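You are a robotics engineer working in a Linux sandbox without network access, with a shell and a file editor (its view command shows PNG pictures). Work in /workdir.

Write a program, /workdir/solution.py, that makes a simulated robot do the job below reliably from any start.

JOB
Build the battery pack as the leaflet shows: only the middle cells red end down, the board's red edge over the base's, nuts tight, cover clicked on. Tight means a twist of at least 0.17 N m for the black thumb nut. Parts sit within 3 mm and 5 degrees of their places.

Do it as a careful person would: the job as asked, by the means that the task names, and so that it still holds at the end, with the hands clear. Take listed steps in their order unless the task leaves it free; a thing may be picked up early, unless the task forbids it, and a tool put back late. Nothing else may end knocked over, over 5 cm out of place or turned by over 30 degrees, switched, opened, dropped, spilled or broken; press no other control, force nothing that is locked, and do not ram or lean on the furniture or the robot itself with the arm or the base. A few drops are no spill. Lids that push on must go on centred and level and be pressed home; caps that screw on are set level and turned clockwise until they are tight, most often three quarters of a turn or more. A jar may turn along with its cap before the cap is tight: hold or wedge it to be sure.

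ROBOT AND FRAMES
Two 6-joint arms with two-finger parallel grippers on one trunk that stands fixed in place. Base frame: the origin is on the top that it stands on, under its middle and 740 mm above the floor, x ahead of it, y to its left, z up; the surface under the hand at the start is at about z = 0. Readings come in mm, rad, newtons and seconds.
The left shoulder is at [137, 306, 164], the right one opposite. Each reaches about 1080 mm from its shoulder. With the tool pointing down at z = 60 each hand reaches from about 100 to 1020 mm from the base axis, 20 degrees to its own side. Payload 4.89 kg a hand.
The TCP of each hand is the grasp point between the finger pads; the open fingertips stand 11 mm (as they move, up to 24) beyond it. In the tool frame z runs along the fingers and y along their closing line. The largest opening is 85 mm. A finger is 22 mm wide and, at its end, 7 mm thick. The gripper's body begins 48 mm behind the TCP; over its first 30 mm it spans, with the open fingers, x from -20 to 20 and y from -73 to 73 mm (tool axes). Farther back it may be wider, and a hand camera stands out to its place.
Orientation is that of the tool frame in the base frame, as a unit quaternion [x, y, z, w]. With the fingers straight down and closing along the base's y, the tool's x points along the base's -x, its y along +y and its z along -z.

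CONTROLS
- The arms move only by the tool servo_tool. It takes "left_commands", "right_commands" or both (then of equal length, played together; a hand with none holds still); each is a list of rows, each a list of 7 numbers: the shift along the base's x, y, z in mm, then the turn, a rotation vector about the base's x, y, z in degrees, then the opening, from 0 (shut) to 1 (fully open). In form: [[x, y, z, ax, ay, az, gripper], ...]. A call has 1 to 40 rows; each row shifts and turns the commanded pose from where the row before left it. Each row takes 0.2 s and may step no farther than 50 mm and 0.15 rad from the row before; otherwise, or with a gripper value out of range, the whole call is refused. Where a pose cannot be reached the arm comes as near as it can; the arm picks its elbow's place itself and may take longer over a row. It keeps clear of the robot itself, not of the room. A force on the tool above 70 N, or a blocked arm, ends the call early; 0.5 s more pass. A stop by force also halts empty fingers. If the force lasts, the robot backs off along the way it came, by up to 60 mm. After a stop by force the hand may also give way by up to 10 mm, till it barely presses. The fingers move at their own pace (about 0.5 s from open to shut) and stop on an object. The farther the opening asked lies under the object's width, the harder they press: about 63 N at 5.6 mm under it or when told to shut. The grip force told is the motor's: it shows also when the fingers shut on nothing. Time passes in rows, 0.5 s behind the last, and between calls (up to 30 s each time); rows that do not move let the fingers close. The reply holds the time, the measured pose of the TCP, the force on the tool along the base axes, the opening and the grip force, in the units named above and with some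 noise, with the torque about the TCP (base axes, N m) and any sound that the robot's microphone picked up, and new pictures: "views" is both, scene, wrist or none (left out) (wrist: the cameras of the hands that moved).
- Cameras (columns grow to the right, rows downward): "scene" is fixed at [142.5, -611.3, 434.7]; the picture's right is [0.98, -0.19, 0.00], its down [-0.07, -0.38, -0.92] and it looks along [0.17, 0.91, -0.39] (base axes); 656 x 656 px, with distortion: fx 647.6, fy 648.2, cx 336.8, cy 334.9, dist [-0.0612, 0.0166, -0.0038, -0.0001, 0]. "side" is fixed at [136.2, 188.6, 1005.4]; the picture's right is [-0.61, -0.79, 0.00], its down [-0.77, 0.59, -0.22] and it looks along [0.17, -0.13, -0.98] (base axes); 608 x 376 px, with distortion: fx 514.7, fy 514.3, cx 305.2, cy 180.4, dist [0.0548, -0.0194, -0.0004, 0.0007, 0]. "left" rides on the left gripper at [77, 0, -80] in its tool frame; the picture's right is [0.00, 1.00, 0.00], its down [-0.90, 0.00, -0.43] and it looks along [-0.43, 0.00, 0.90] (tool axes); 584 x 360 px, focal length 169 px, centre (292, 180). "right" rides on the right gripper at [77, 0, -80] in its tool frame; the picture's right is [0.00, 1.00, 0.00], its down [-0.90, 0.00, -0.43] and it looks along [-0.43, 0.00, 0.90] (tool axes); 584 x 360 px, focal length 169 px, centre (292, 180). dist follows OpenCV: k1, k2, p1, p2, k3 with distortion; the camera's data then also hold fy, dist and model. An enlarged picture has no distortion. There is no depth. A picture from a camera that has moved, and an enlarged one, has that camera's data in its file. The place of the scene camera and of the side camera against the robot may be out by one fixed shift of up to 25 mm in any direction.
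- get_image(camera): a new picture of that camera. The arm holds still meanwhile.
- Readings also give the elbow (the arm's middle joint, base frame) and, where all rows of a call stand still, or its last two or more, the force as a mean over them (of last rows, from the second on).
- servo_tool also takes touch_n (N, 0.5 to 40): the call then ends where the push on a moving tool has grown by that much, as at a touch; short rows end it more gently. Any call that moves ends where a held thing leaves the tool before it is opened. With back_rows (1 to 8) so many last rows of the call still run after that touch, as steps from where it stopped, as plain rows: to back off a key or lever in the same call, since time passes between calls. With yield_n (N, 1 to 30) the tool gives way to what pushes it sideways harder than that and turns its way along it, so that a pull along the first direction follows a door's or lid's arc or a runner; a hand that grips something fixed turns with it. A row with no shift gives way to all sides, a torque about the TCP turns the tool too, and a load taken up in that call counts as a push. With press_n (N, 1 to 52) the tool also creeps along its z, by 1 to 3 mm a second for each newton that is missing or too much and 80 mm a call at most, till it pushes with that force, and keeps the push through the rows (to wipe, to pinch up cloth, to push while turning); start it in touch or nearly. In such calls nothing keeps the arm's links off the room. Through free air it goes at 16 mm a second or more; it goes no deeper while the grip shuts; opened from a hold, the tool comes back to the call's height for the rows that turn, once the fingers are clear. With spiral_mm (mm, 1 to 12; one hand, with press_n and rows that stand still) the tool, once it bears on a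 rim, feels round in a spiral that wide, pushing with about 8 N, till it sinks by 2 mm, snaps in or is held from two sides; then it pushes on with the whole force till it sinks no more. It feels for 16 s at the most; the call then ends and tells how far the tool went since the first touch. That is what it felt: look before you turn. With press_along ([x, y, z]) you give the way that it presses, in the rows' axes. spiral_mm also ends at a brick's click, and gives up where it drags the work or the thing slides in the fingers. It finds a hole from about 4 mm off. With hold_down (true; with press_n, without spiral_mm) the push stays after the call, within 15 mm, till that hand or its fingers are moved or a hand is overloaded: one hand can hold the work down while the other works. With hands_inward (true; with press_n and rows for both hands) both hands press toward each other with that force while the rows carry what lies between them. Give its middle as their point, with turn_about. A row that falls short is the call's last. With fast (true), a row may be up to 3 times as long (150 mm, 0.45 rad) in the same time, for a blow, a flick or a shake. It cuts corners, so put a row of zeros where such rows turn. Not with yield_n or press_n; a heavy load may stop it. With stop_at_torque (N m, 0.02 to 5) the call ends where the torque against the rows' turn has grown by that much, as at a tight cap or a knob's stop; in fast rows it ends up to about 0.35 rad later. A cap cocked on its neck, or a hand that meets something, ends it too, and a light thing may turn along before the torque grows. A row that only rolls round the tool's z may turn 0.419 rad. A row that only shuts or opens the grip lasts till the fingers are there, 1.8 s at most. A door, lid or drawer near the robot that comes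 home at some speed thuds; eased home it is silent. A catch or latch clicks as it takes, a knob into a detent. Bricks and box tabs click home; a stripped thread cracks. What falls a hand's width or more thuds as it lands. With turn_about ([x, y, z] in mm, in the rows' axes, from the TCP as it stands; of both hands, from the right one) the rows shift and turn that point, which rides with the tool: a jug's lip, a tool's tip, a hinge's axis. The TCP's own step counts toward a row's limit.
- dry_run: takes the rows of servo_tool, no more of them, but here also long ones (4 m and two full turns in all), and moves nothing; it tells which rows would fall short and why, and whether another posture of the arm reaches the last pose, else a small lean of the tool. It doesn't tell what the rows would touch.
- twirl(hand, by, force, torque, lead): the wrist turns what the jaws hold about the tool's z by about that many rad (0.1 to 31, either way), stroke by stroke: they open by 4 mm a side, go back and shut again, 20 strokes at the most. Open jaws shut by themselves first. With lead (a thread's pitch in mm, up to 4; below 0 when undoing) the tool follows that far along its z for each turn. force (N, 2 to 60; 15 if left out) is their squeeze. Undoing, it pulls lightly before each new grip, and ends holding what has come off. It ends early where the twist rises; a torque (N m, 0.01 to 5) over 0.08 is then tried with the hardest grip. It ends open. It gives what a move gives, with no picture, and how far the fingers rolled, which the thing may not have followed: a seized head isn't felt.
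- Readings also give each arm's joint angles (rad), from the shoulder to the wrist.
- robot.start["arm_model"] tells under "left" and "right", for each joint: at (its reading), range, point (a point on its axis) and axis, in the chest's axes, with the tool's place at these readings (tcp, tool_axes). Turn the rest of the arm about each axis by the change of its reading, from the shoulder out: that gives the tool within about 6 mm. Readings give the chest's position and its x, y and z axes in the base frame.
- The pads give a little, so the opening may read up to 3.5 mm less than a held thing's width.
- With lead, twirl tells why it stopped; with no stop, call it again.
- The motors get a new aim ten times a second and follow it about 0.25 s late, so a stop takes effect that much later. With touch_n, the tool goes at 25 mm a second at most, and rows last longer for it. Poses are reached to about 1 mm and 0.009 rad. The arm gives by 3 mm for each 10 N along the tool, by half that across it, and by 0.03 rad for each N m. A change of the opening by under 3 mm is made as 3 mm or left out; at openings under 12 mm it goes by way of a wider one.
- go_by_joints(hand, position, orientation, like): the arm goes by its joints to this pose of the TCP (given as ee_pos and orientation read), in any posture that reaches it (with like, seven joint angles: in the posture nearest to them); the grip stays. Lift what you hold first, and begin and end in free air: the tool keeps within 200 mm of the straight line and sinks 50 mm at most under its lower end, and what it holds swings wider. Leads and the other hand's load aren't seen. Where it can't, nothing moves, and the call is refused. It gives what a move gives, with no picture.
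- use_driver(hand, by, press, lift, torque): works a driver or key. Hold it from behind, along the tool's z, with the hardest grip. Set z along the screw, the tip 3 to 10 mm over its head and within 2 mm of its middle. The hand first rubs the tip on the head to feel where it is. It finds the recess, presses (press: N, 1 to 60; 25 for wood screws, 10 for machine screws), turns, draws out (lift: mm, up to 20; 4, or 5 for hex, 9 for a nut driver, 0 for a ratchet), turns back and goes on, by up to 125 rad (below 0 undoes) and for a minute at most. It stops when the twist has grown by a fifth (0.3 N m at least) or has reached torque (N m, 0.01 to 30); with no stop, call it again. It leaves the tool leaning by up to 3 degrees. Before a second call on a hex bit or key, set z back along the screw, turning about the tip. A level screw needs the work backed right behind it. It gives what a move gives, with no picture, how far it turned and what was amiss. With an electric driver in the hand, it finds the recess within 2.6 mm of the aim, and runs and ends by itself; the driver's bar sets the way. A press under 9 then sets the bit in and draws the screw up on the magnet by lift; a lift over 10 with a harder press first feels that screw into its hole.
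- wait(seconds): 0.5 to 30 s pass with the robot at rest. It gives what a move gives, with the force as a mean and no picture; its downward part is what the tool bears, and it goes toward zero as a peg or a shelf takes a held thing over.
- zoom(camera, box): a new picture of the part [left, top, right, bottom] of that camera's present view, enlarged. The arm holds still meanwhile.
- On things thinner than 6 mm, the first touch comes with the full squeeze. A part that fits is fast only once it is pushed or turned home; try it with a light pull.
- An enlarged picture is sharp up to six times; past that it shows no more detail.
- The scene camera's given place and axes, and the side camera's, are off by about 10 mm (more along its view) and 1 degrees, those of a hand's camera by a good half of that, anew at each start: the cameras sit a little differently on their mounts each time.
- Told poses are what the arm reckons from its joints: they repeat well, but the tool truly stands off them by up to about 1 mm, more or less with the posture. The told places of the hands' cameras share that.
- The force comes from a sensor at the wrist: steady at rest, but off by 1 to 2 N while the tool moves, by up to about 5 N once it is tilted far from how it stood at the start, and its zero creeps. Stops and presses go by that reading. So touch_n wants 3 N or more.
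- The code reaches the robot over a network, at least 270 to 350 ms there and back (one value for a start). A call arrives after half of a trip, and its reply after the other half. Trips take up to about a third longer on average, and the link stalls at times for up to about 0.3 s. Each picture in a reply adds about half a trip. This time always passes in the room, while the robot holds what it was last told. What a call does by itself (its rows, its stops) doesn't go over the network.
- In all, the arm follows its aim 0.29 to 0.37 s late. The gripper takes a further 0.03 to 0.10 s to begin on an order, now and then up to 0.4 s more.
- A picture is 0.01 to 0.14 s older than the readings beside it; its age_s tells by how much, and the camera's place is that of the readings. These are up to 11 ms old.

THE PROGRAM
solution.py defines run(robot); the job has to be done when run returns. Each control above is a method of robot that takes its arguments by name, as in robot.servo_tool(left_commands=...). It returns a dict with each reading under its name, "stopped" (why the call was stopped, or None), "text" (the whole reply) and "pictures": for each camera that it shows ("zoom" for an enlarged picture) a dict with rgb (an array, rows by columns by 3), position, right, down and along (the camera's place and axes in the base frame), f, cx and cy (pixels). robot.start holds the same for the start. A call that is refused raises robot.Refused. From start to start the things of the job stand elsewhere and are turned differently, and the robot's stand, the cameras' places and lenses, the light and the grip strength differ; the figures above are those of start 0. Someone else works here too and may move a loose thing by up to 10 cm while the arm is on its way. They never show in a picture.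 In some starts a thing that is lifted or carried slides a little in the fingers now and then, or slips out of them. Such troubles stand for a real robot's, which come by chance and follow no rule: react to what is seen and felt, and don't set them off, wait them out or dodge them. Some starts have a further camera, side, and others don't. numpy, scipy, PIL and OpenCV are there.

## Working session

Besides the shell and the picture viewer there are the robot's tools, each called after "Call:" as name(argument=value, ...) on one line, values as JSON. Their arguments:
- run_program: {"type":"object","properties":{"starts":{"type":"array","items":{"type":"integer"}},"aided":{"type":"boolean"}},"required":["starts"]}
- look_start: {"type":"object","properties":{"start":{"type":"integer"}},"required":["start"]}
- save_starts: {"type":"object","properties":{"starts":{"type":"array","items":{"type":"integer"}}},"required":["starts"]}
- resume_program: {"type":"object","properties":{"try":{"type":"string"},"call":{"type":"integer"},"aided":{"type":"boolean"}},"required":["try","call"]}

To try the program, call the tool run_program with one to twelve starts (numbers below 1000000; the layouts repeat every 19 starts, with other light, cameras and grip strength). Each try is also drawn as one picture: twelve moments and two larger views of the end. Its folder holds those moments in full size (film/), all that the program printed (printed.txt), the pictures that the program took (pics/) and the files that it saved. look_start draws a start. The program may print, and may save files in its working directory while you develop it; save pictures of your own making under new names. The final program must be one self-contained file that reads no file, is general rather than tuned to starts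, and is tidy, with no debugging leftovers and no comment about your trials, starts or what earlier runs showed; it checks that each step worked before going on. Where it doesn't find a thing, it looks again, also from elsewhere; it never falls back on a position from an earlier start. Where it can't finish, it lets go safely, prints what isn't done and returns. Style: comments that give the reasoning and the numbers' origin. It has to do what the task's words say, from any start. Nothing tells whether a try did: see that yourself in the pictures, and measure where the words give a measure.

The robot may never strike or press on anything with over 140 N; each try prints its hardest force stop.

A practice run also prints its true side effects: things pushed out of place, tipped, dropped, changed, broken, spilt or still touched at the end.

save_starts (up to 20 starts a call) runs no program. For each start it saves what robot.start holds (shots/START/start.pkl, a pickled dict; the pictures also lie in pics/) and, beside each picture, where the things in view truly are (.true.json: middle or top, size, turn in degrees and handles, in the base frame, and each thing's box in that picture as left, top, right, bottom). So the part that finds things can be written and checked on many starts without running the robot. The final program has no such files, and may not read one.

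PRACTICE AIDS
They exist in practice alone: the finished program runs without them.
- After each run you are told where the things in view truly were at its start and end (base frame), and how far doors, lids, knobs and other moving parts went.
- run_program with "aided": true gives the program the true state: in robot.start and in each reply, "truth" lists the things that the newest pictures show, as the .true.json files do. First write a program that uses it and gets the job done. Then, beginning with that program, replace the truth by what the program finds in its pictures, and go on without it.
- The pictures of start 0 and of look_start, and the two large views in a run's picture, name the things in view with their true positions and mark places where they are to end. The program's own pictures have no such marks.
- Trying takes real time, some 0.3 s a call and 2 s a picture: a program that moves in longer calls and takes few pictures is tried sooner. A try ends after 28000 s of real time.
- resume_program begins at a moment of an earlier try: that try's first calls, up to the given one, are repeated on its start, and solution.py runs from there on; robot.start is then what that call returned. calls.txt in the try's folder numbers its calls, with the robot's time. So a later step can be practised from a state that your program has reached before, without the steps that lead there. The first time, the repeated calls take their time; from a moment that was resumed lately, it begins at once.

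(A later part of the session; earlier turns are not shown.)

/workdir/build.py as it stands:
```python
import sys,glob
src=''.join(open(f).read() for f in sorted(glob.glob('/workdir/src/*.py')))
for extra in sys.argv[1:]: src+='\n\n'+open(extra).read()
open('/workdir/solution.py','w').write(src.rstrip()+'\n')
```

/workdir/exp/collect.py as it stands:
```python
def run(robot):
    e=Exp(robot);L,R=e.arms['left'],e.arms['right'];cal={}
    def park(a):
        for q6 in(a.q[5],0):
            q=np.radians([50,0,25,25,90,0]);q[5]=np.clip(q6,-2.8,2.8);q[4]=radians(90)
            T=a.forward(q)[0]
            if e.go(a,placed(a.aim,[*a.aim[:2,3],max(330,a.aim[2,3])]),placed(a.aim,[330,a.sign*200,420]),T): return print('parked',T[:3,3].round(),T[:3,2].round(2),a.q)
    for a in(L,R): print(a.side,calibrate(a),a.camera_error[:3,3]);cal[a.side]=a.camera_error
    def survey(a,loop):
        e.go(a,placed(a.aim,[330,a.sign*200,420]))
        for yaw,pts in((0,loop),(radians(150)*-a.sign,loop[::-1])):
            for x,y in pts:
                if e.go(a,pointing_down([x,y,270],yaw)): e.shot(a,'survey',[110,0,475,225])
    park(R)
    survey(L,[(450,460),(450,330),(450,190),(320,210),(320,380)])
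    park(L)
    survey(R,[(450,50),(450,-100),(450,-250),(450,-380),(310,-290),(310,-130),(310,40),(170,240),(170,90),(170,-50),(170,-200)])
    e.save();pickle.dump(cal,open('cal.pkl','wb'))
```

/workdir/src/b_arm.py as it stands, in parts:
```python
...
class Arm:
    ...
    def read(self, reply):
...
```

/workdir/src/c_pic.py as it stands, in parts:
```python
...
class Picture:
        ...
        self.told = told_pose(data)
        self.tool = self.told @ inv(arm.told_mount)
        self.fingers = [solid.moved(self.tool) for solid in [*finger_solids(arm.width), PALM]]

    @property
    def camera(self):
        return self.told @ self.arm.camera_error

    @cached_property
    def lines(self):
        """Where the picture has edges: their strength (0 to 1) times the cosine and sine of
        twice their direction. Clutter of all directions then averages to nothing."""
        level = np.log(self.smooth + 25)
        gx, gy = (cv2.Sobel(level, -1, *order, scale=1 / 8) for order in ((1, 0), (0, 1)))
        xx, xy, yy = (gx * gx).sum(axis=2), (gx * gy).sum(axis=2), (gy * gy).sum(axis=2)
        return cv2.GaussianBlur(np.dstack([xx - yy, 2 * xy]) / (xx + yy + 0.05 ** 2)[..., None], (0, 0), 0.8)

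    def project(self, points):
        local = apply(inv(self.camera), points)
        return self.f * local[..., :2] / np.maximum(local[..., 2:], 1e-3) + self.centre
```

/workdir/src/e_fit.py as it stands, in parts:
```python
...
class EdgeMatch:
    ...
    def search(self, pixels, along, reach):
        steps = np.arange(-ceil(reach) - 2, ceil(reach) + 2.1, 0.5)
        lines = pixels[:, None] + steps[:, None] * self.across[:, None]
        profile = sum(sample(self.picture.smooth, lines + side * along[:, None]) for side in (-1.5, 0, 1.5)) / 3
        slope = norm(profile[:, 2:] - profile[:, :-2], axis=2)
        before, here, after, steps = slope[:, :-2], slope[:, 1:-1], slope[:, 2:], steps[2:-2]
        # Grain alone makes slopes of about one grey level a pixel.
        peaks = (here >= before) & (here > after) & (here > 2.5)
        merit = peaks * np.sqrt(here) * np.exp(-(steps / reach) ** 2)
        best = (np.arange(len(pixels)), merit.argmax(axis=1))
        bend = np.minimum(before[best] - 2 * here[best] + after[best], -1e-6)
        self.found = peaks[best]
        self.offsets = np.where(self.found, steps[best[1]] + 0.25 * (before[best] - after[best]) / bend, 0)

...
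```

View /workdir/t.png

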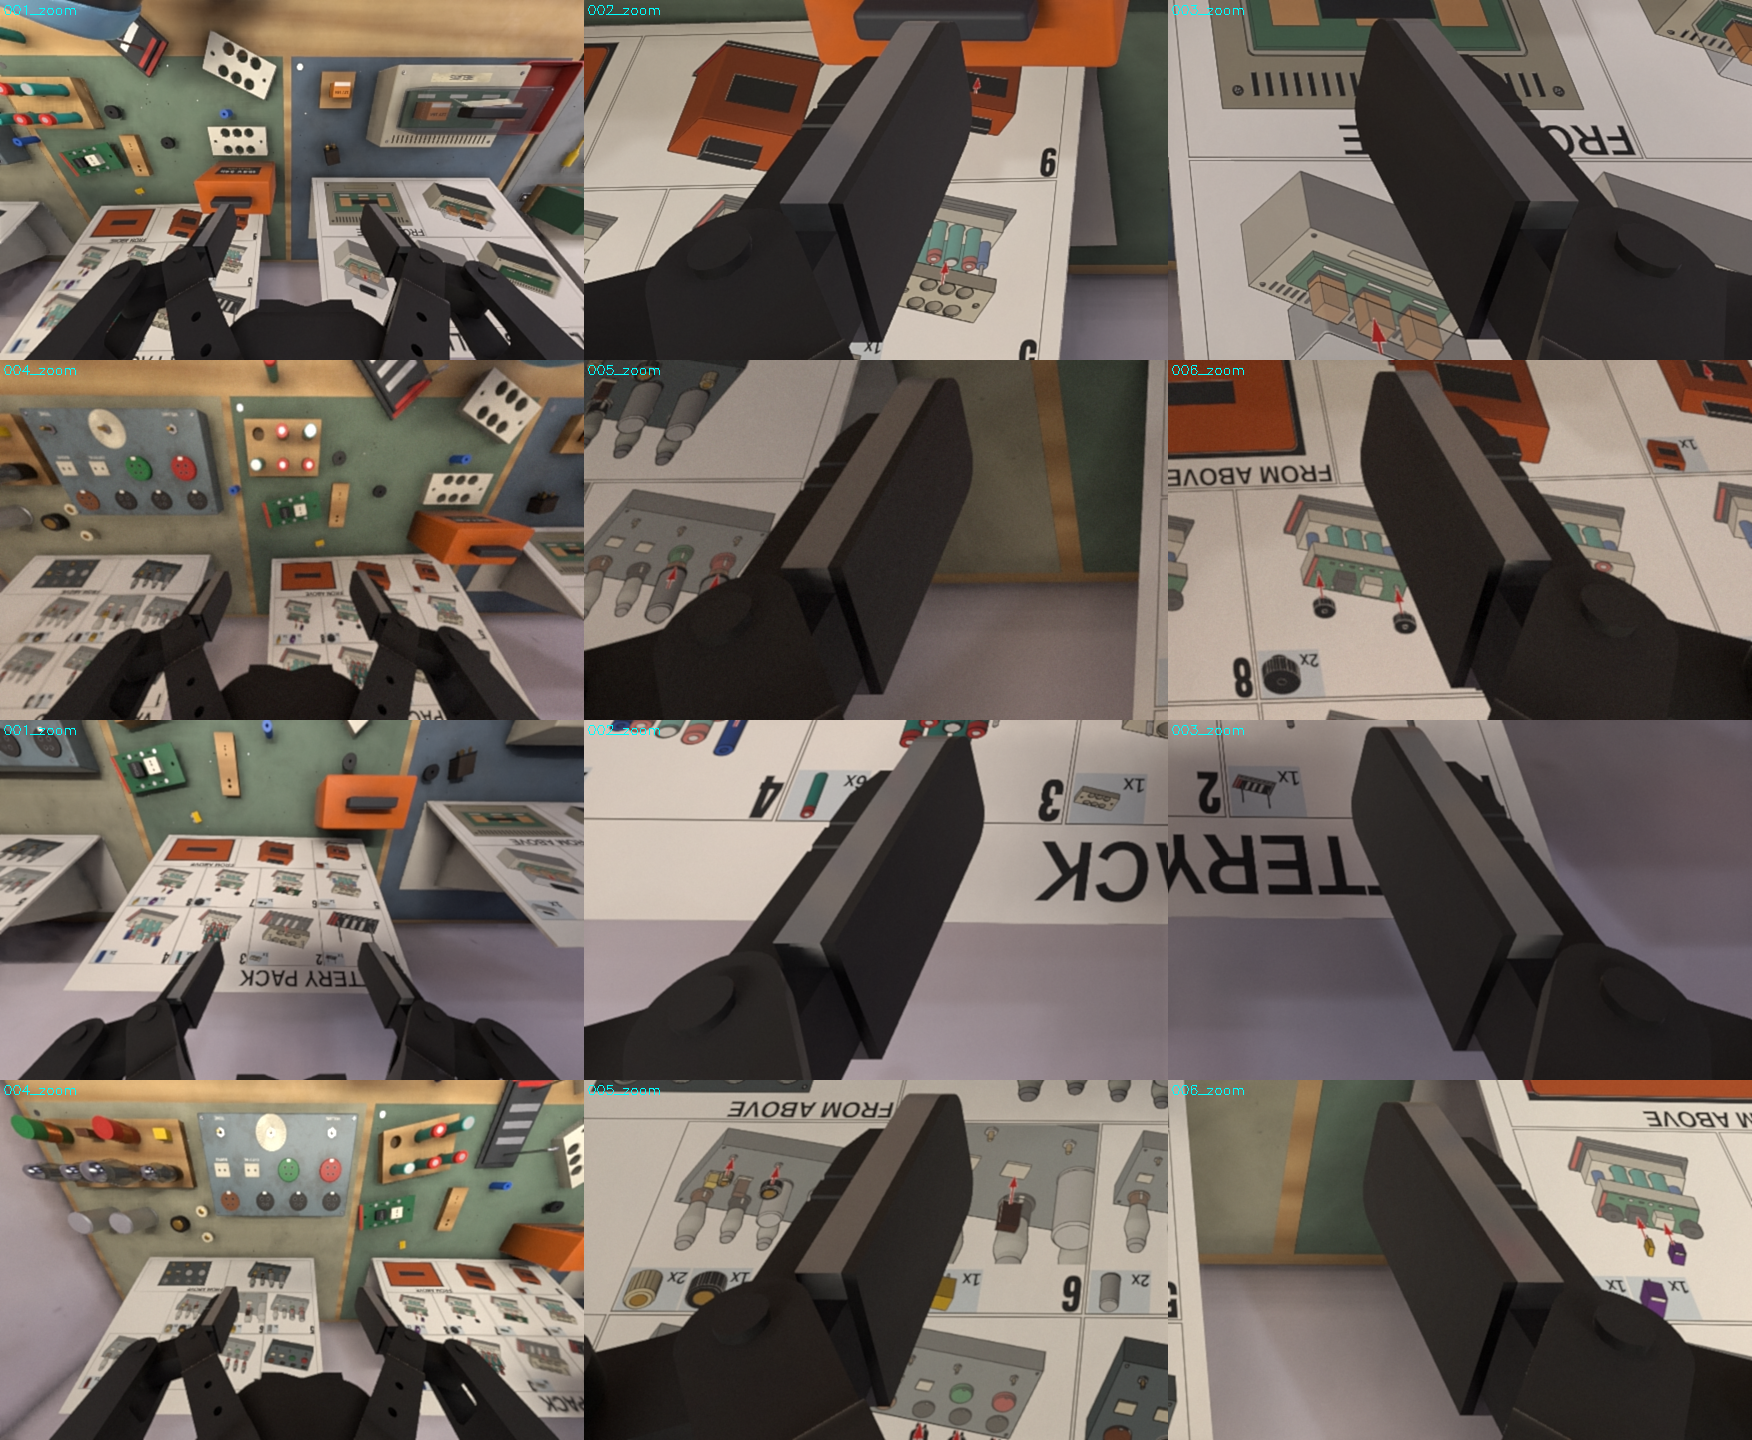

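```bash
cd /workdir && python - <<'E'
s=open('src/e_fit.py').read()
s=s.replace('''        # Grain alone makes slopes of about one grey level a pixel.
        peaks = (here >= before) & (here > after) & (here > 2.5)''','''        peaks = (here >= before) & (here > after) & (here > self.picture.faintest_edge)''')
open('src/e_fit.py','w').write(s)
s=open('src/c_pic.py').read()
s=s.replace('''    @cached_property
    def lines(self):''','''    @cached_property
    def faintest_edge(self):
        """The least slope, in grey levels a pixel, that stands out from this picture's grain."""
        slopes = norm(self.smooth[::4, 2::4] - self.smooth[::4, :-2:4], axis=2) / 2
        return float(np.clip(3 * np.percentile(slopes, 30), 1.0, 2.5))

    @cached_property
    def lines(self):''')
open('src/c_pic.py','w').write(s)
E
python build.py exp/common.py exp/collect.py
```

```text
(no output)
```

Call:
run_program(starts=[19,20,21,22,23,24,25,26,27,28], aided=true)

```text
start 19: the program ran to its end; ended at 123 s after 107 calls; force stops 0; side effects: none; picture: runs/011_start19/film.png
truly, at the start (base frame, mm): battery pack base middle [252.0, 118.0, 44.0], turned -84.0 degrees; cell holder middle [342.0, 246.0, 9.0], turned -176.0 degrees; cell holder middle [341.0, 380.0, 9.0], turned 83.0 degrees; teal cell middle [178.0, -38.0, 38.0], turned 82.0 degrees; teal cell middle [184.0, 3.0, 38.0], turned 152.0 degrees; teal cell middle [177.0, -157.0, 32.0], turned -12.0 degrees; teal cell middle [266.0, 12.0, 32.0], turned -156.0 degrees; teal cell middle [217.0, -86.0, 38.0], turned 2.0 degrees; teal cell middle [223.0, -45.0, 38.0], turned 72.0 degrees; blue spacer middle [238.0, 287.0, 15.0], turned 85.0 degrees; blue spacer middle [306.0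, -117.0, 15.0], turned 15.0 degrees; green contact board middle [452.0, -39.0, 16.0], turned 176.0 degrees; black thumb nut middle [418.0, 160.0, 8.0], turned 79.0 degrees; black thumb nut middle [478.0, 221.0, 8.0], turned -55.0 degrees; yellow blade fuse middle [346.0, -25.0, 3.0], turned -99.0 degrees; purple balance module middle [145.0, 109.0, 7.0], turned 10.0 degrees
truly, at the end (base frame, mm): battery pack base middle [252.0, 118.0, 44.0], turned -84.0 degrees; cell holder middle [342.0, 246.0, 9.0], turned -176.0 degrees; cell holder middle [341.0, 380.0, 9.0], turned 83.0 degrees; teal cell middle [178.0, -38.0, 38.0], turned 82.0 degrees; teal cell middle [184.0, 3.0, 38.0], turned 152.0 degrees; teal cell middle [177.0, -157.0, 32.0], turned -12.0 degrees; teal cell middle [266.0, 12.0, 32.0], turned -156.0 degrees; teal cell middle [217.0, -86.0, 38.0], turned 2.0 degrees; teal cell middle [223.0, -45.0, 38.0], turned 72.0 degrees; blue spacer middle [238.0, 287.0, 15.0], turned 85.0 degrees; blue spacer middle [306.0, -117.0, 15.0], turned 15.0 degrees; green contact board middle [452.0, -39.0, 16.0], turned 176.0 degrees; black thumb nut middle [418.0, 160.0, 8.0], turned 79.0 degrees; black thumb nut middle [478.0, 221.0, 8.0], turned -55.0 degrees; yellow blade fuse middle [346.0, -25.0, 3.0], turned -99.0 degrees; purple balance module middle [145.0, 109.0, 7.0], turned 10.0 degrees
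left 0.9962406015037594 [-0.79948989 -4.36604038  6.65764421]
right 0.9962406015037594 [ -1.5097365   -4.46932619 -14.46873921]
parked [ 128. -130.  702.] [ 0.  0. -1.] [ 0.874 -0.003  0.445  0.443  1.571  0.623]
no ik left [450. 460. 270.]
parked [128. 130. 702.] [-0.  0. -1.] [ 0.874  0.003  0.433  0.433  1.571 -2.728]

start 20: the program ran to its end; ended at 125 s after 107 calls; force stops 0; side effects: none; picture: runs/011_start20/film.png
truly, at the start (base frame, mm): battery pack base middle [219.0, 77.0, 44.0], turned 6.0 degrees; cell holder middle [170.0, 257.0, 9.0], turned -45.0 degrees; cell holder middle [318.0, 299.0, 9.0], turned 110.0 degrees; teal cell middle [277.0, -103.0, 38.0], turned 95.0 degrees; teal cell middle [274.0, -61.0, 38.0], turned 165.0 degrees; teal cell middle [197.0, -175.0, 32.0], turned -78.0 degrees; teal cell middle [320.0, -57.0, 38.0], turned -55.0 degrees; teal cell middle [326.0, -141.0, 38.0], turned 15.0 degrees; teal cell middle [323.0, -99.0, 38.0], turned 85.0 degrees; blue spacer middle [325.0, 103.0, 15.0], turned 171.0 degrees; blue spacer middle [183.0, -129.0, 15.0], turned -26.0 degrees; green contact board middle [430.0, -98.0, 16.0], turned 147.0 degrees; black thumb nut middle [347.0, 161.0, 8.0], turned 119.0 degrees; black thumb nut middle [406.0, 98.0, 8.0], turned 79.0 degrees; yellow blade fuse middle [478.0, 69.0, 3.0], turned -32.0 degrees; purple balance module middle [457.0, 132.0, 7.0], turned -67.0 degrees
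truly, at the end (base frame, mm): battery pack base middle [219.0, 77.0, 44.0], turned 6.0 degrees; cell holder middle [170.0, 257.0, 9.0], turned -45.0 degrees; cell holder middle [318.0, 299.0, 9.0], turned 110.0 degrees; teal cell middle [277.0, -103.0, 38.0], turned 95.0 degrees; teal cell middle [274.0, -61.0, 38.0], turned 165.0 degrees; teal cell middle [197.0, -175.0, 32.0], turned -78.0 degrees; teal cell middle [320.0, -57.0, 38.0], turned -55.0 degrees; teal cell middle [326.0, -141.0, 38.0], turned 15.0 degrees; teal cell middle [323.0, -99.0, 38.0], turned 85.0 degrees; blue spacer middle [325.0, 103.0, 15.0], turned 171.0 degrees; blue spacer middle [183.0, -129.0, 15.0], turned -26.0 degrees; green contact board middle [430.0, -98.0, 16.0], turned 147.0 degrees; black thumb nut middle [347.0, 161.0, 8.0], turned 119.0 degrees; black thumb nut middle [406.0, 98.0, 8.0], turned 79.0 degrees; yellow blade fuse middle [478.0, 69.0, 3.0], turned -32.0 degrees; purple balance module middle [457.0, 132.0, 7.0], turned -67.0 degrees
left 1.0 [ 1.42071903  4.66137275 10.11436127]
right 0.8120300751879699 [6.3549085  0.92614986 7.90910572]
parked [ 128. -130.  702.] [ 0.  0. -1.] [0.874 0.    0.438 0.438 1.573 0.323]
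no ik left [450. 460. 270.]
parked [128. 130. 702.] [ 0. -0. -1.] [ 8.760e-01  2.000e-03  4.380e-01  4.360e-01  1.571e+00 -2.726e+00]

start 21: the program ran to its end; ended at 130 s after 107 calls; force stops 0; side effects: none; picture: runs/011_start21/film.png
truly, at the start (base frame, mm): battery pack base middle [149.0, 152.0, 44.0], turned 85.0 degrees; cell holder middle [193.0, 298.0, 9.0], turned 179.0 degrees; cell holder middle [321.0, 293.0, 9.0], turned -102.0 degrees; teal cell middle [280.0, -116.0, 38.0], turned 89.0 degrees; teal cell middle [280.0, -74.0, 38.0], turned 159.0 degrees; teal cell middle [91.0, -113.0, 32.0], turned 41.0 degrees; teal cell middle [326.0, -75.0, 38.0], turned -61.0 degrees; teal cell middle [325.0, -159.0, 38.0], turned 9.0 degrees; teal cell middle [326.0, -117.0, 38.0], turned 79.0 degrees; blue spacer middle [280.0, 102.0, 15.0], turned 3.0 degrees; blue spacer middle [191.0, 30.0, 15.0], turned 12.0 degrees; green contact board middle [433.0, -106.0, 21.0], turned -92.0 degrees; black thumb nut middle [320.0, 170.0, 8.0], turned -49.0 degrees; black thumb nut middle [318.0, 80.0, 8.0], turned -168.0 degrees; yellow blade fuse middle [174.0, -80.0, 3.0], turned -103.0 degrees; purple balance module middle [241.0, 85.0, 7.0], turned 94.0 degrees
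truly, at the end (base frame, mm): battery pack base middle [149.0, 152.0, 44.0], turned 85.0 degrees; cell holder middle [193.0, 298.0, 9.0], turned 179.0 degrees; cell holder middle [321.0, 293.0, 9.0], turned -102.0 degrees; teal cell middle [280.0, -116.0, 38.0], turned 89.0 degrees; teal cell middle [280.0, -74.0, 38.0], turned 159.0 degrees; teal cell middle [91.0, -113.0, 32.0], turned 41.0 degrees; teal cell middle [326.0, -75.0, 38.0], turned -61.0 degrees; teal cell middle [325.0, -159.0, 38.0], turned 9.0 degrees; teal cell middle [326.0, -117.0, 38.0], turned 79.0 degrees; blue spacer middle [280.0, 102.0, 15.0], turned 3.0 degrees; blue spacer middle [191.0, 30.0, 15.0], turned 12.0 degrees; green contact board middle [433.0, -106.0, 21.0], turned -92.0 degrees; black thumb nut middle [320.0, 170.0, 8.0], turned -49.0 degrees; black thumb nut middle [318.0, 80.0, 8.0], turned -168.0 degrees; yellow blade fuse middle [174.0, -80.0, 3.0], turned -103.0 degrees; purple balance module middle [241.0, 85.0, 7.0], turned 94.0 degrees
left 1.0 [ 6.451434   -3.34148458 -1.26936284]
right 0.9924812030075187 [-1.20979939  2.06573748  4.51390604]
parked [ 128. -131.  702.] [ 0.  0. -1.] [ 0.871 -0.01   0.452  0.449  1.571  0.421]
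no ik left [450. 460. 270.]
parked [128. 130. 702.] [-0. -0. -1.] [ 8.740e-01  2.000e-03  4.330e-01  4.350e-01  1.571e+00 -2.733e+00]

start 22: the program ran to its end; ended at 128 s after 107 calls; force stops 0; side effects: none; picture: runs/011_start22/film.png
truly, at the start (base frame, mm): battery pack base middle [216.0, 13.0, 44.0], turned -179.0 degrees; cell holder middle [118.0, 262.0, 9.0], turned 157.0 degrees; cell holder middle [288.0, 156.0, 9.0], turned -94.0 degrees; teal cell middle [205.0, -138.0, 38.0], turned 102.0 degrees; teal cell middle [196.0, -97.0, 38.0], turned 172.0 degrees; teal cell middle [19.0, -187.0, 32.0], turned -47.0 degrees; teal cell middle [241.0, -87.0, 38.0], turned -48.0 degrees; teal cell middle [258.0, -170.0, 38.0], turned 22.0 degrees; teal cell middle [250.0, -129.0, 38.0], turned 92.0 degrees; blue spacer middle [182.0, 114.0, 15.0], turned -176.0 degrees; blue spacer middle [207.0, 187.0, 15.0], turned 154.0 degrees; green contact board middle [403.0, -172.0, 17.0], turned 0.0 degrees; black thumb nut middle [425.0, 104.0, 8.0], turned 100.0 degrees; black thumb nut middle [316.0, 62.0, 8.0], turned 164.0 degrees; yellow blade fuse middle [318.0, -238.0, 3.0], turned -115.0 degrees; purple balance module middle [108.0, -127.0, 7.0], turned -3.0 degrees
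truly, at the end (base frame, mm): battery pack base middle [216.0, 13.0, 44.0], turned -179.0 degrees; cell holder middle [118.0, 262.0, 9.0], turned 157.0 degrees; cell holder middle [288.0, 156.0, 9.0], turned -94.0 degrees; teal cell middle [205.0, -138.0, 38.0], turned 102.0 degrees; teal cell middle [196.0, -97.0, 38.0], turned 172.0 degrees; teal cell middle [19.0, -187.0, 32.0], turned -47.0 degrees; teal cell middle [241.0, -87.0, 38.0], turned -48.0 degrees; teal cell middle [258.0, -170.0, 38.0], turned 22.0 degrees; teal cell middle [250.0, -129.0, 38.0], turned 92.0 degrees; blue spacer middle [182.0, 114.0, 15.0], turned -176.0 degrees; blue spacer middle [207.0, 187.0, 15.0], turned 154.0 degrees; green contact board middle [403.0, -172.0, 17.0], turned 0.0 degrees; black thumb nut middle [425.0, 104.0, 8.0], turned 100.0 degrees; black thumb nut middle [316.0, 62.0, 8.0], turned 164.0 degrees; yellow blade fuse middle [318.0, -238.0, 3.0], turned -115.0 degrees; purple balance module middle [108.0, -127.0, 7.0], turned -3.0 degrees
left 0.8571428571428571 [ 2.38422748 -4.73434605  7.45882147]
right 0.8308270676691729 [0.56361628 1.2796667  7.66602371]
parked [ 128. -130.  702.] [ 0.  0. -1.] [ 0.874 -0.002  0.442  0.438  1.573 -0.094]
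no ik left [450. 460. 270.]
parked [128. 130. 702.] [ 0.  0. -1.] [ 0.876  0.005  0.431  0.433  1.571 -2.735]

start 23: the program ran to its end; ended at 128 s after 107 calls; force stops 0; side effects: none; picture: runs/011_start23/film.png
truly, at the start (base frame, mm): battery pack base middle [291.0, 74.0, 44.0], turned -87.0 degrees; cell holder middle [122.0, 90.0, 9.0], turned 96.0 degrees; cell holder middle [283.0, 260.0, 9.0], turned 80.0 degrees; teal cell middle [281.0, -92.0, 38.0], turned 93.0 degrees; teal cell middle [279.0, -50.0, 38.0], turned 163.0 degrees; teal cell middle [196.0, -230.0, 32.0], turned 163.0 degrees; teal cell middle [325.0, -47.0, 38.0], turned -57.0 degrees; teal cell middle [329.0, -131.0, 38.0], turned 13.0 degrees; teal cell middle [327.0, -89.0, 38.0], turned 83.0 degrees; blue spacer middle [220.0, 55.0, 15.0], turned 84.0 degrees; blue spacer middle [199.0, -89.0, 15.0], turned 175.0 degrees; green contact board middle [413.0, -133.0, 21.0], turned -104.0 degrees; black thumb nut middle [385.0, 80.0, 8.0], turned 109.0 degrees; black thumb nut middle [493.0, 54.0, 8.0], turned -33.0 degrees; yellow blade fuse middle [434.0, 123.0, 3.0], turned -39.0 degrees; purple balance module middle [63.0, -86.0, 7.0], turned -93.0 degrees
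truly, at the end (base frame, mm): battery pack base middle [291.0, 74.0, 44.0], turned -87.0 degrees; cell holder middle [122.0, 90.0, 9.0], turned 96.0 degrees; cell holder middle [283.0, 260.0, 9.0], turned 80.0 degrees; teal cell middle [281.0, -92.0, 38.0], turned 93.0 degrees; teal cell middle [279.0, -50.0, 38.0], turned 163.0 degrees; teal cell middle [196.0, -230.0, 32.0], turned 163.0 degrees; teal cell middle [325.0, -47.0, 38.0], turned -57.0 degrees; teal cell middle [329.0, -131.0, 38.0], turned 13.0 degrees; teal cell middle [327.0, -89.0, 38.0], turned 83.0 degrees; blue spacer middle [220.0, 55.0, 15.0], turned 84.0 degrees; blue spacer middle [199.0, -89.0, 15.0], turned 175.0 degrees; green contact board middle [413.0, -133.0, 21.0], turned -104.0 degrees; black thumb nut middle [385.0, 80.0, 8.0], turned 109.0 degrees; black thumb nut middle [493.0, 54.0, 8.0], turned -33.0 degrees; yellow blade fuse middle [434.0, 123.0, 3.0], turned -39.0 degrees; purple balance module middle [63.0, -86.0, 7.0], turned -93.0 degrees
left 0.9924812030075187 [-0.25832733 -0.19882927 -0.51604593]
right 0.8195488721804511 [1.21577682 1.06367748 1.35024817]
parked [ 128. -130.  702.] [ 0.  0. -1.] [0.874 0.003 0.431 0.429 1.571 0.134]
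no ik left [450. 460. 270.]
parked [128. 131. 702.] [-0. -0. -1.] [ 0.878  0.     0.44   0.438  1.574 -2.723]

start 24: the program ran to its end; ended at 130 s after 107 calls; force stops 0; side effects: none; picture: runs/011_start24/film.png
truly, at the start (base frame, mm): battery pack base middle [173.0, 218.0, 44.0], turned 46.0 degrees; cell holder middle [233.0, 414.0, 9.0], turned 65.0 degrees; cell holder middle [363.0, 395.0, 9.0], turned -90.0 degrees; teal cell middle [270.0, 50.0, 38.0], turned 90.0 degrees; teal cell middle [270.0, 92.0, 38.0], turned 160.0 degrees; teal cell middle [188.0, 36.0, 32.0], turned 144.0 degrees; teal cell middle [316.0, 92.0, 38.0], turned -60.0 degrees; teal cell middle [316.0, 8.0, 38.0], turned 10.0 degrees; teal cell middle [316.0, 50.0, 38.0], turned 80.0 degrees; blue spacer middle [308.0, 378.0, 15.0], turned 87.0 degrees; blue spacer middle [363.0, -48.0, 15.0], turned 160.0 degrees; green contact board middle [406.0, 67.0, 21.0], turned -78.0 degrees; black thumb nut middle [307.0, 154.0, 8.0], turned -77.0 degrees; black thumb nut middle [368.0, 243.0, 8.0], turned 67.0 degrees; yellow blade fuse middle [492.0, 133.0, 3.0], turned 17.0 degrees; purple balance module middle [132.0, 89.0, 7.0], turned 80.0 degrees
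truly, at the end (base frame, mm): battery pack base middle [173.0, 218.0, 44.0], turned 46.0 degrees; cell holder middle [233.0, 414.0, 9.0], turned 65.0 degrees; cell holder middle [363.0, 395.0, 9.0], turned -90.0 degrees; teal cell middle [270.0, 50.0, 38.0], turned 90.0 degrees; teal cell middle [270.0, 92.0, 38.0], turned 160.0 degrees; teal cell middle [188.0, 36.0, 32.0], turned 144.0 degrees; teal cell middle [316.0, 92.0, 38.0], turned -60.0 degrees; teal cell middle [316.0, 8.0, 38.0], turned 10.0 degrees; teal cell middle [316.0, 50.0, 38.0], turned 80.0 degrees; blue spacer middle [308.0, 378.0, 15.0], turned 87.0 degrees; blue spacer middle [363.0, -48.0, 15.0], turned 160.0 degrees; green contact board middle [406.0, 67.0, 21.0], turned -78.0 degrees; black thumb nut middle [307.0, 154.0, 8.0], turned -77.0 degrees; black thumb nut middle [368.0, 243.0, 8.0], turned 67.0 degrees; yellow blade fuse middle [492.0, 133.0, 3.0], turned 17.0 degrees; purple balance module middle [132.0, 89.0, 7.0], turned 80.0 degrees
left 0.9962406015037594 [3.75875172 6.99636143 5.6004304 ]
right 0.9887218045112782 [-3.4092022  -1.75910039  5.59837233]
parked [ 128. -130.  702.] [-0.  0. -1.] [ 0.874 -0.005  0.447  0.443  1.569  0.578]
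no ik left [450. 460. 270.]
parked [128. 130. 702.] [-0.  0. -1.] [ 0.876  0.     0.436  0.438  1.574 -2.726]

start 25: the program ran to its end; ended at 126 s after 107 calls; force stops 0; side effects: none; picture: runs/011_start25/film.png
truly, at the start (base frame, mm): battery pack base middle [225.0, 55.0, 44.0], turned 2.0 degrees; cell holder middle [248.0, 303.0, 9.0], turned -105.0 degrees; cell holder middle [340.0, 172.0, 9.0], turned -92.0 degrees; teal cell middle [270.0, -100.0, 38.0], turned 90.0 degrees; teal cell middle [270.0, -58.0, 38.0], turned 160.0 degrees; teal cell middle [84.0, -60.0, 32.0], turned -10.0 degrees; teal cell middle [316.0, -58.0, 38.0], turned -60.0 degrees; teal cell middle [316.0, -142.0, 38.0], turned 10.0 degrees; teal cell middle [316.0, -100.0, 38.0], turned 80.0 degrees; blue spacer middle [153.0, 139.0, 15.0], turned -36.0 degrees; blue spacer middle [328.0, 263.0, 15.0], turned 90.0 degrees; green contact board middle [472.0, -135.0, 7.0], turned -87.0 degrees; black thumb nut middle [424.0, 81.0, 8.0], turned -130.0 degrees; black thumb nut middle [480.0, 96.0, 8.0], turned -99.0 degrees; yellow blade fuse middle [365.0, -36.0, 3.0], turned 4.0 degrees; purple balance module middle [471.0, 144.0, 7.0], turned 146.0 degrees
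truly, at the end (base frame, mm): battery pack base middle [225.0, 55.0, 44.0], turned 2.0 degrees; cell holder middle [248.0, 303.0, 9.0], turned -105.0 degrees; cell holder middle [340.0, 172.0, 9.0], turned -92.0 degrees; teal cell middle [270.0, -100.0, 38.0], turned 90.0 degrees; teal cell middle [270.0, -58.0, 38.0], turned 160.0 degrees; teal cell middle [84.0, -60.0, 32.0], turned -10.0 degrees; teal cell middle [316.0, -58.0, 38.0], turned -60.0 degrees; teal cell middle [316.0, -142.0, 38.0], turned 10.0 degrees; teal cell middle [316.0, -100.0, 38.0], turned 80.0 degrees; blue spacer middle [153.0, 139.0, 15.0], turned -36.0 degrees; blue spacer middle [328.0, 263.0, 15.0], turned 90.0 degrees; green contact board middle [472.0, -135.0, 7.0], turned -87.0 degrees; black thumb nut middle [424.0, 81.0, 8.0], turned -130.0 degrees; black thumb nut middle [480.0, 96.0, 8.0], turned -99.0 degrees; yellow blade fuse middle [365.0, -36.0, 3.0], turned 4.0 degrees; purple balance module middle [471.0, 144.0, 7.0], turned 146.0 degrees
left 0.9962406015037594 [ 4.38932392 -2.471785   -5.81014518]
right 0.8421052631578947 [ -2.89248073   3.5411812  -14.93201481]
parked [ 128. -130.  702.] [-0. -0. -1.] [ 0.874 -0.003  0.443  0.438  1.571  0.321]
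no ik left [450. 460. 270.]
parked [128. 130. 702.] [ 0.  0. -1.] [ 0.878  0.003  0.431  0.435  1.574 -2.721]

start 26: the program ran to its end; ended at 133 s after 107 calls; force stops 0; side effects: none; picture: runs/011_start26/film.png
truly, at the start (base frame, mm): battery pack base middle [141.0, 26.0, 44.0], turned -141.0 degrees; cell holder middle [189.0, 277.0, 9.0], turned 175.0 degrees; cell holder middle [277.0, 168.0, 9.0], turned 90.0 degrees; teal cell middle [234.0, -178.0, 38.0], turned 94.0 degrees; teal cell middle [231.0, -136.0, 38.0], turned 164.0 degrees; teal cell middle [237.0, -220.0, 38.0], turned -126.0 degrees; teal cell middle [261.0, -45.0, 32.0], turned 98.0 degrees; teal cell middle [283.0, -216.0, 38.0], turned 14.0 degrees; teal cell middle [280.0, -175.0, 38.0], turned 84.0 degrees; blue spacer middle [123.0, -106.0, 15.0], turned -23.0 degrees; blue spacer middle [268.0, -8.0, 15.0], turned 149.0 degrees; green contact board middle [419.0, -91.0, 14.0], turned 105.0 degrees; black thumb nut middle [339.0, 84.0, 8.0], turned 93.0 degrees; black thumb nut middle [400.0, 97.0, 8.0], turned 175.0 degrees; yellow blade fuse middle [409.0, -265.0, 3.0], turned -101.0 degrees; purple balance module middle [167.0, -214.0, 7.0], turned 88.0 degrees
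truly, at the end (base frame, mm): battery pack base middle [141.0, 26.0, 44.0], turned -141.0 degrees; cell holder middle [189.0, 277.0, 9.0], turned 175.0 degrees; cell holder middle [277.0, 168.0, 9.0], turned 90.0 degrees; teal cell middle [234.0, -178.0, 38.0], turned 94.0 degrees; teal cell middle [231.0, -136.0, 38.0], turned 164.0 degrees; teal cell middle [237.0, -220.0, 38.0], turned -126.0 degrees; teal cell middle [261.0, -45.0, 32.0], turned 98.0 degrees; teal cell middle [283.0, -216.0, 38.0], turned 14.0 degrees; teal cell middle [280.0, -175.0, 38.0], turned 84.0 degrees; blue spacer middle [123.0, -106.0, 15.0], turned -23.0 degrees; blue spacer middle [268.0, -8.0, 15.0], turned 149.0 degrees; green contact board middle [419.0, -91.0, 14.0], turned 105.0 degrees; black thumb nut middle [339.0, 84.0, 8.0], turned 93.0 degrees; black thumb nut middle [400.0, 97.0, 8.0], turned 175.0 degrees; yellow blade fuse middle [409.0, -265.0, 3.0], turned -101.0 degrees; purple balance module middle [167.0, -214.0, 7.0], turned 88.0 degrees
left 0.9924812030075187 [-1.66724733 -0.59341434  1.35790076]
right 0.8721804511278195 [ 0.18232138 -1.90520628  1.88835457]
parked [ 128. -131.  702.] [-0. -0. -1.] [ 0.873 -0.009  0.449  0.443  1.573 -0.323]
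no ik left [450. 460. 270.]
parked [128. 130. 702.] [ 0.  0. -1.] [ 0.873  0.     0.44   0.438  1.569 -2.728]

start 27: the program ran to its end; ended at 132 s after 107 calls; force stops 0; side effects: none; picture: runs/011_start27/film.png
truly, at the start (base frame, mm): battery pack base middle [205.0, 2.0, 44.0], turned -177.0 degrees; cell holder middle [291.0, 170.0, 9.0], turned -90.0 degrees; cell holder middle [378.0, 113.0, 9.0], turned 98.0 degrees; teal cell middle [270.0, -200.0, 38.0], turned 90.0 degrees; teal cell middle [270.0, -158.0, 38.0], turned 160.0 degrees; teal cell middle [265.0, -290.0, 32.0], turned 160.0 degrees; teal cell middle [334.0, -26.0, 32.0], turned 180.0 degrees; teal cell middle [316.0, -242.0, 38.0], turned 10.0 degrees; teal cell middle [316.0, -200.0, 38.0], turned 80.0 degrees; blue spacer middle [121.0, 139.0, 15.0], turned -143.0 degrees; blue spacer middle [306.0, 52.0, 15.0], turned -99.0 degrees; green contact board middle [426.0, -186.0, 17.0], turned 10.0 degrees; black thumb nut middle [433.0, 15.0, 8.0], turned -111.0 degrees; black thumb nut middle [376.0, -26.0, 8.0], turned 91.0 degrees; yellow blade fuse middle [478.0, -316.0, 3.0], turned 92.0 degrees; purple balance module middle [118.0, -72.0, 7.0], turned 65.0 degrees
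truly, at the end (base frame, mm): battery pack base middle [205.0, 2.0, 44.0], turned -177.0 degrees; cell holder middle [291.0, 170.0, 9.0], turned -90.0 degrees; cell holder middle [378.0, 113.0, 9.0], turned 98.0 degrees; teal cell middle [270.0, -200.0, 38.0], turned 90.0 degrees; teal cell middle [270.0, -158.0, 38.0], turned 160.0 degrees; teal cell middle [265.0, -290.0, 32.0], turned 160.0 degrees; teal cell middle [334.0, -26.0, 32.0], turned 180.0 degrees; teal cell middle [316.0, -242.0, 38.0], turned 10.0 degrees; teal cell middle [316.0, -200.0, 38.0], turned 80.0 degrees; blue spacer middle [121.0, 139.0, 15.0], turned -143.0 degrees; blue spacer middle [306.0, 52.0, 15.0], turned -99.0 degrees; green contact board middle [426.0, -186.0, 17.0], turned 10.0 degrees; black thumb nut middle [433.0, 15.0, 8.0], turned -111.0 degrees; black thumb nut middle [376.0, -26.0, 8.0], turned 91.0 degrees; yellow blade fuse middle [478.0, -316.0, 3.0], turned 92.0 degrees; purple balance module middle [118.0, -72.0, 7.0], turned 65.0 degrees
left 0.9887218045112782 [-2.64810952  3.55238052 -0.86081336]
right 0.8759398496240601 [-2.21409304  3.27973005  5.8332087 ]
parked [ 128. -130.  702.] [-0. -0. -1.] [ 0.876 -0.002  0.442  0.44   1.574  0.15 ]
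no ik left [450. 460. 270.]
parked [128. 130. 702.] [-0.  0. -1.] [ 0.873  0.     0.436  0.436  1.569 -2.731]

start 28: the program ran to its end; ended at 131 s after 107 calls; force stops 0; side effects: none; picture: runs/011_start28/film.png
truly, at the start (base frame, mm): battery pack base middle [216.0, 135.0, 44.0], turned 102.0 degrees; cell holder middle [54.0, 175.0, 9.0], turned 33.0 degrees; cell holder middle [262.0, 313.0, 9.0], turned 75.0 degrees; teal cell middle [293.0, -102.0, 38.0], turned 88.0 degrees; teal cell middle [295.0, -60.0, 38.0], turned 158.0 degrees; teal cell middle [171.0, -190.0, 32.0], turned -11.0 degrees; teal cell middle [341.0, -61.0, 38.0], turned -62.0 degrees; teal cell middle [337.0, -145.0, 38.0], turned 8.0 degrees; teal cell middle [339.0, -103.0, 38.0], turned 78.0 degrees; blue spacer middle [369.0, -206.0, 15.0], turned -177.0 degrees; green contact board middle [433.0, -97.0, 21.0], turned -101.0 degrees; black thumb nut middle [362.0, 202.0, 8.0], turned -72.0 degrees; black thumb nut middle [347.0, 104.0, 8.0], turned 126.0 degrees; orange pack cover middle [439.0, 250.0, 66.0], turned -85.0 degrees; leaflet middle [623.0, 102.0, 133.0], turned -87.0 degrees; leaflet middle [617.0, -495.0, 133.0], turned -90.0 degrees
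truly, at the end (base frame, mm): battery pack base middle [216.0, 135.0, 44.0], turned 102.0 degrees; cell holder middle [54.0, 175.0, 9.0], turned 33.0 degrees; cell holder middle [262.0, 313.0, 9.0], turned 75.0 degrees; teal cell middle [293.0, -102.0, 38.0], turned 88.0 degrees; teal cell middle [295.0, -60.0, 38.0], turned 158.0 degrees; teal cell middle [171.0, -190.0, 32.0], turned -11.0 degrees; teal cell middle [341.0, -61.0, 38.0], turned -62.0 degrees; teal cell middle [337.0, -145.0, 38.0], turned 8.0 degrees; teal cell middle [339.0, -103.0, 38.0], turned 78.0 degrees; blue spacer middle [369.0, -206.0, 15.0], turned -177.0 degrees; blue spacer middle [200.0, -37.0, 15.0], turned -21.0 degrees; green contact board middle [433.0, -97.0, 21.0], turned -101.0 degrees; black thumb nut middle [362.0, 202.0, 8.0], turned -72.0 degrees; black thumb nut middle [347.0, 104.0, 8.0], turned 126.0 degrees; yellow blade fuse middle [233.0, -132.0, 3.0], turned 156.0 degrees; purple balance module middle [149.0, -50.0, 7.0], turned -38.0 degrees
left 0.9849624060150376 [-4.67695838 -0.76806444  5.09487811]
right 1.0 [0.44506582 2.90142714 8.73784409]
parked [ 128. -130.  702.] [-0.  0. -1.] [0.873 0.002 0.436 0.436 1.569 0.038]
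no ik left [450. 460. 270.]
parked [128. 130. 702.] [-0. -0. -1.] [ 0.876  0.     0.438  0.438  1.571 -2.724]
```

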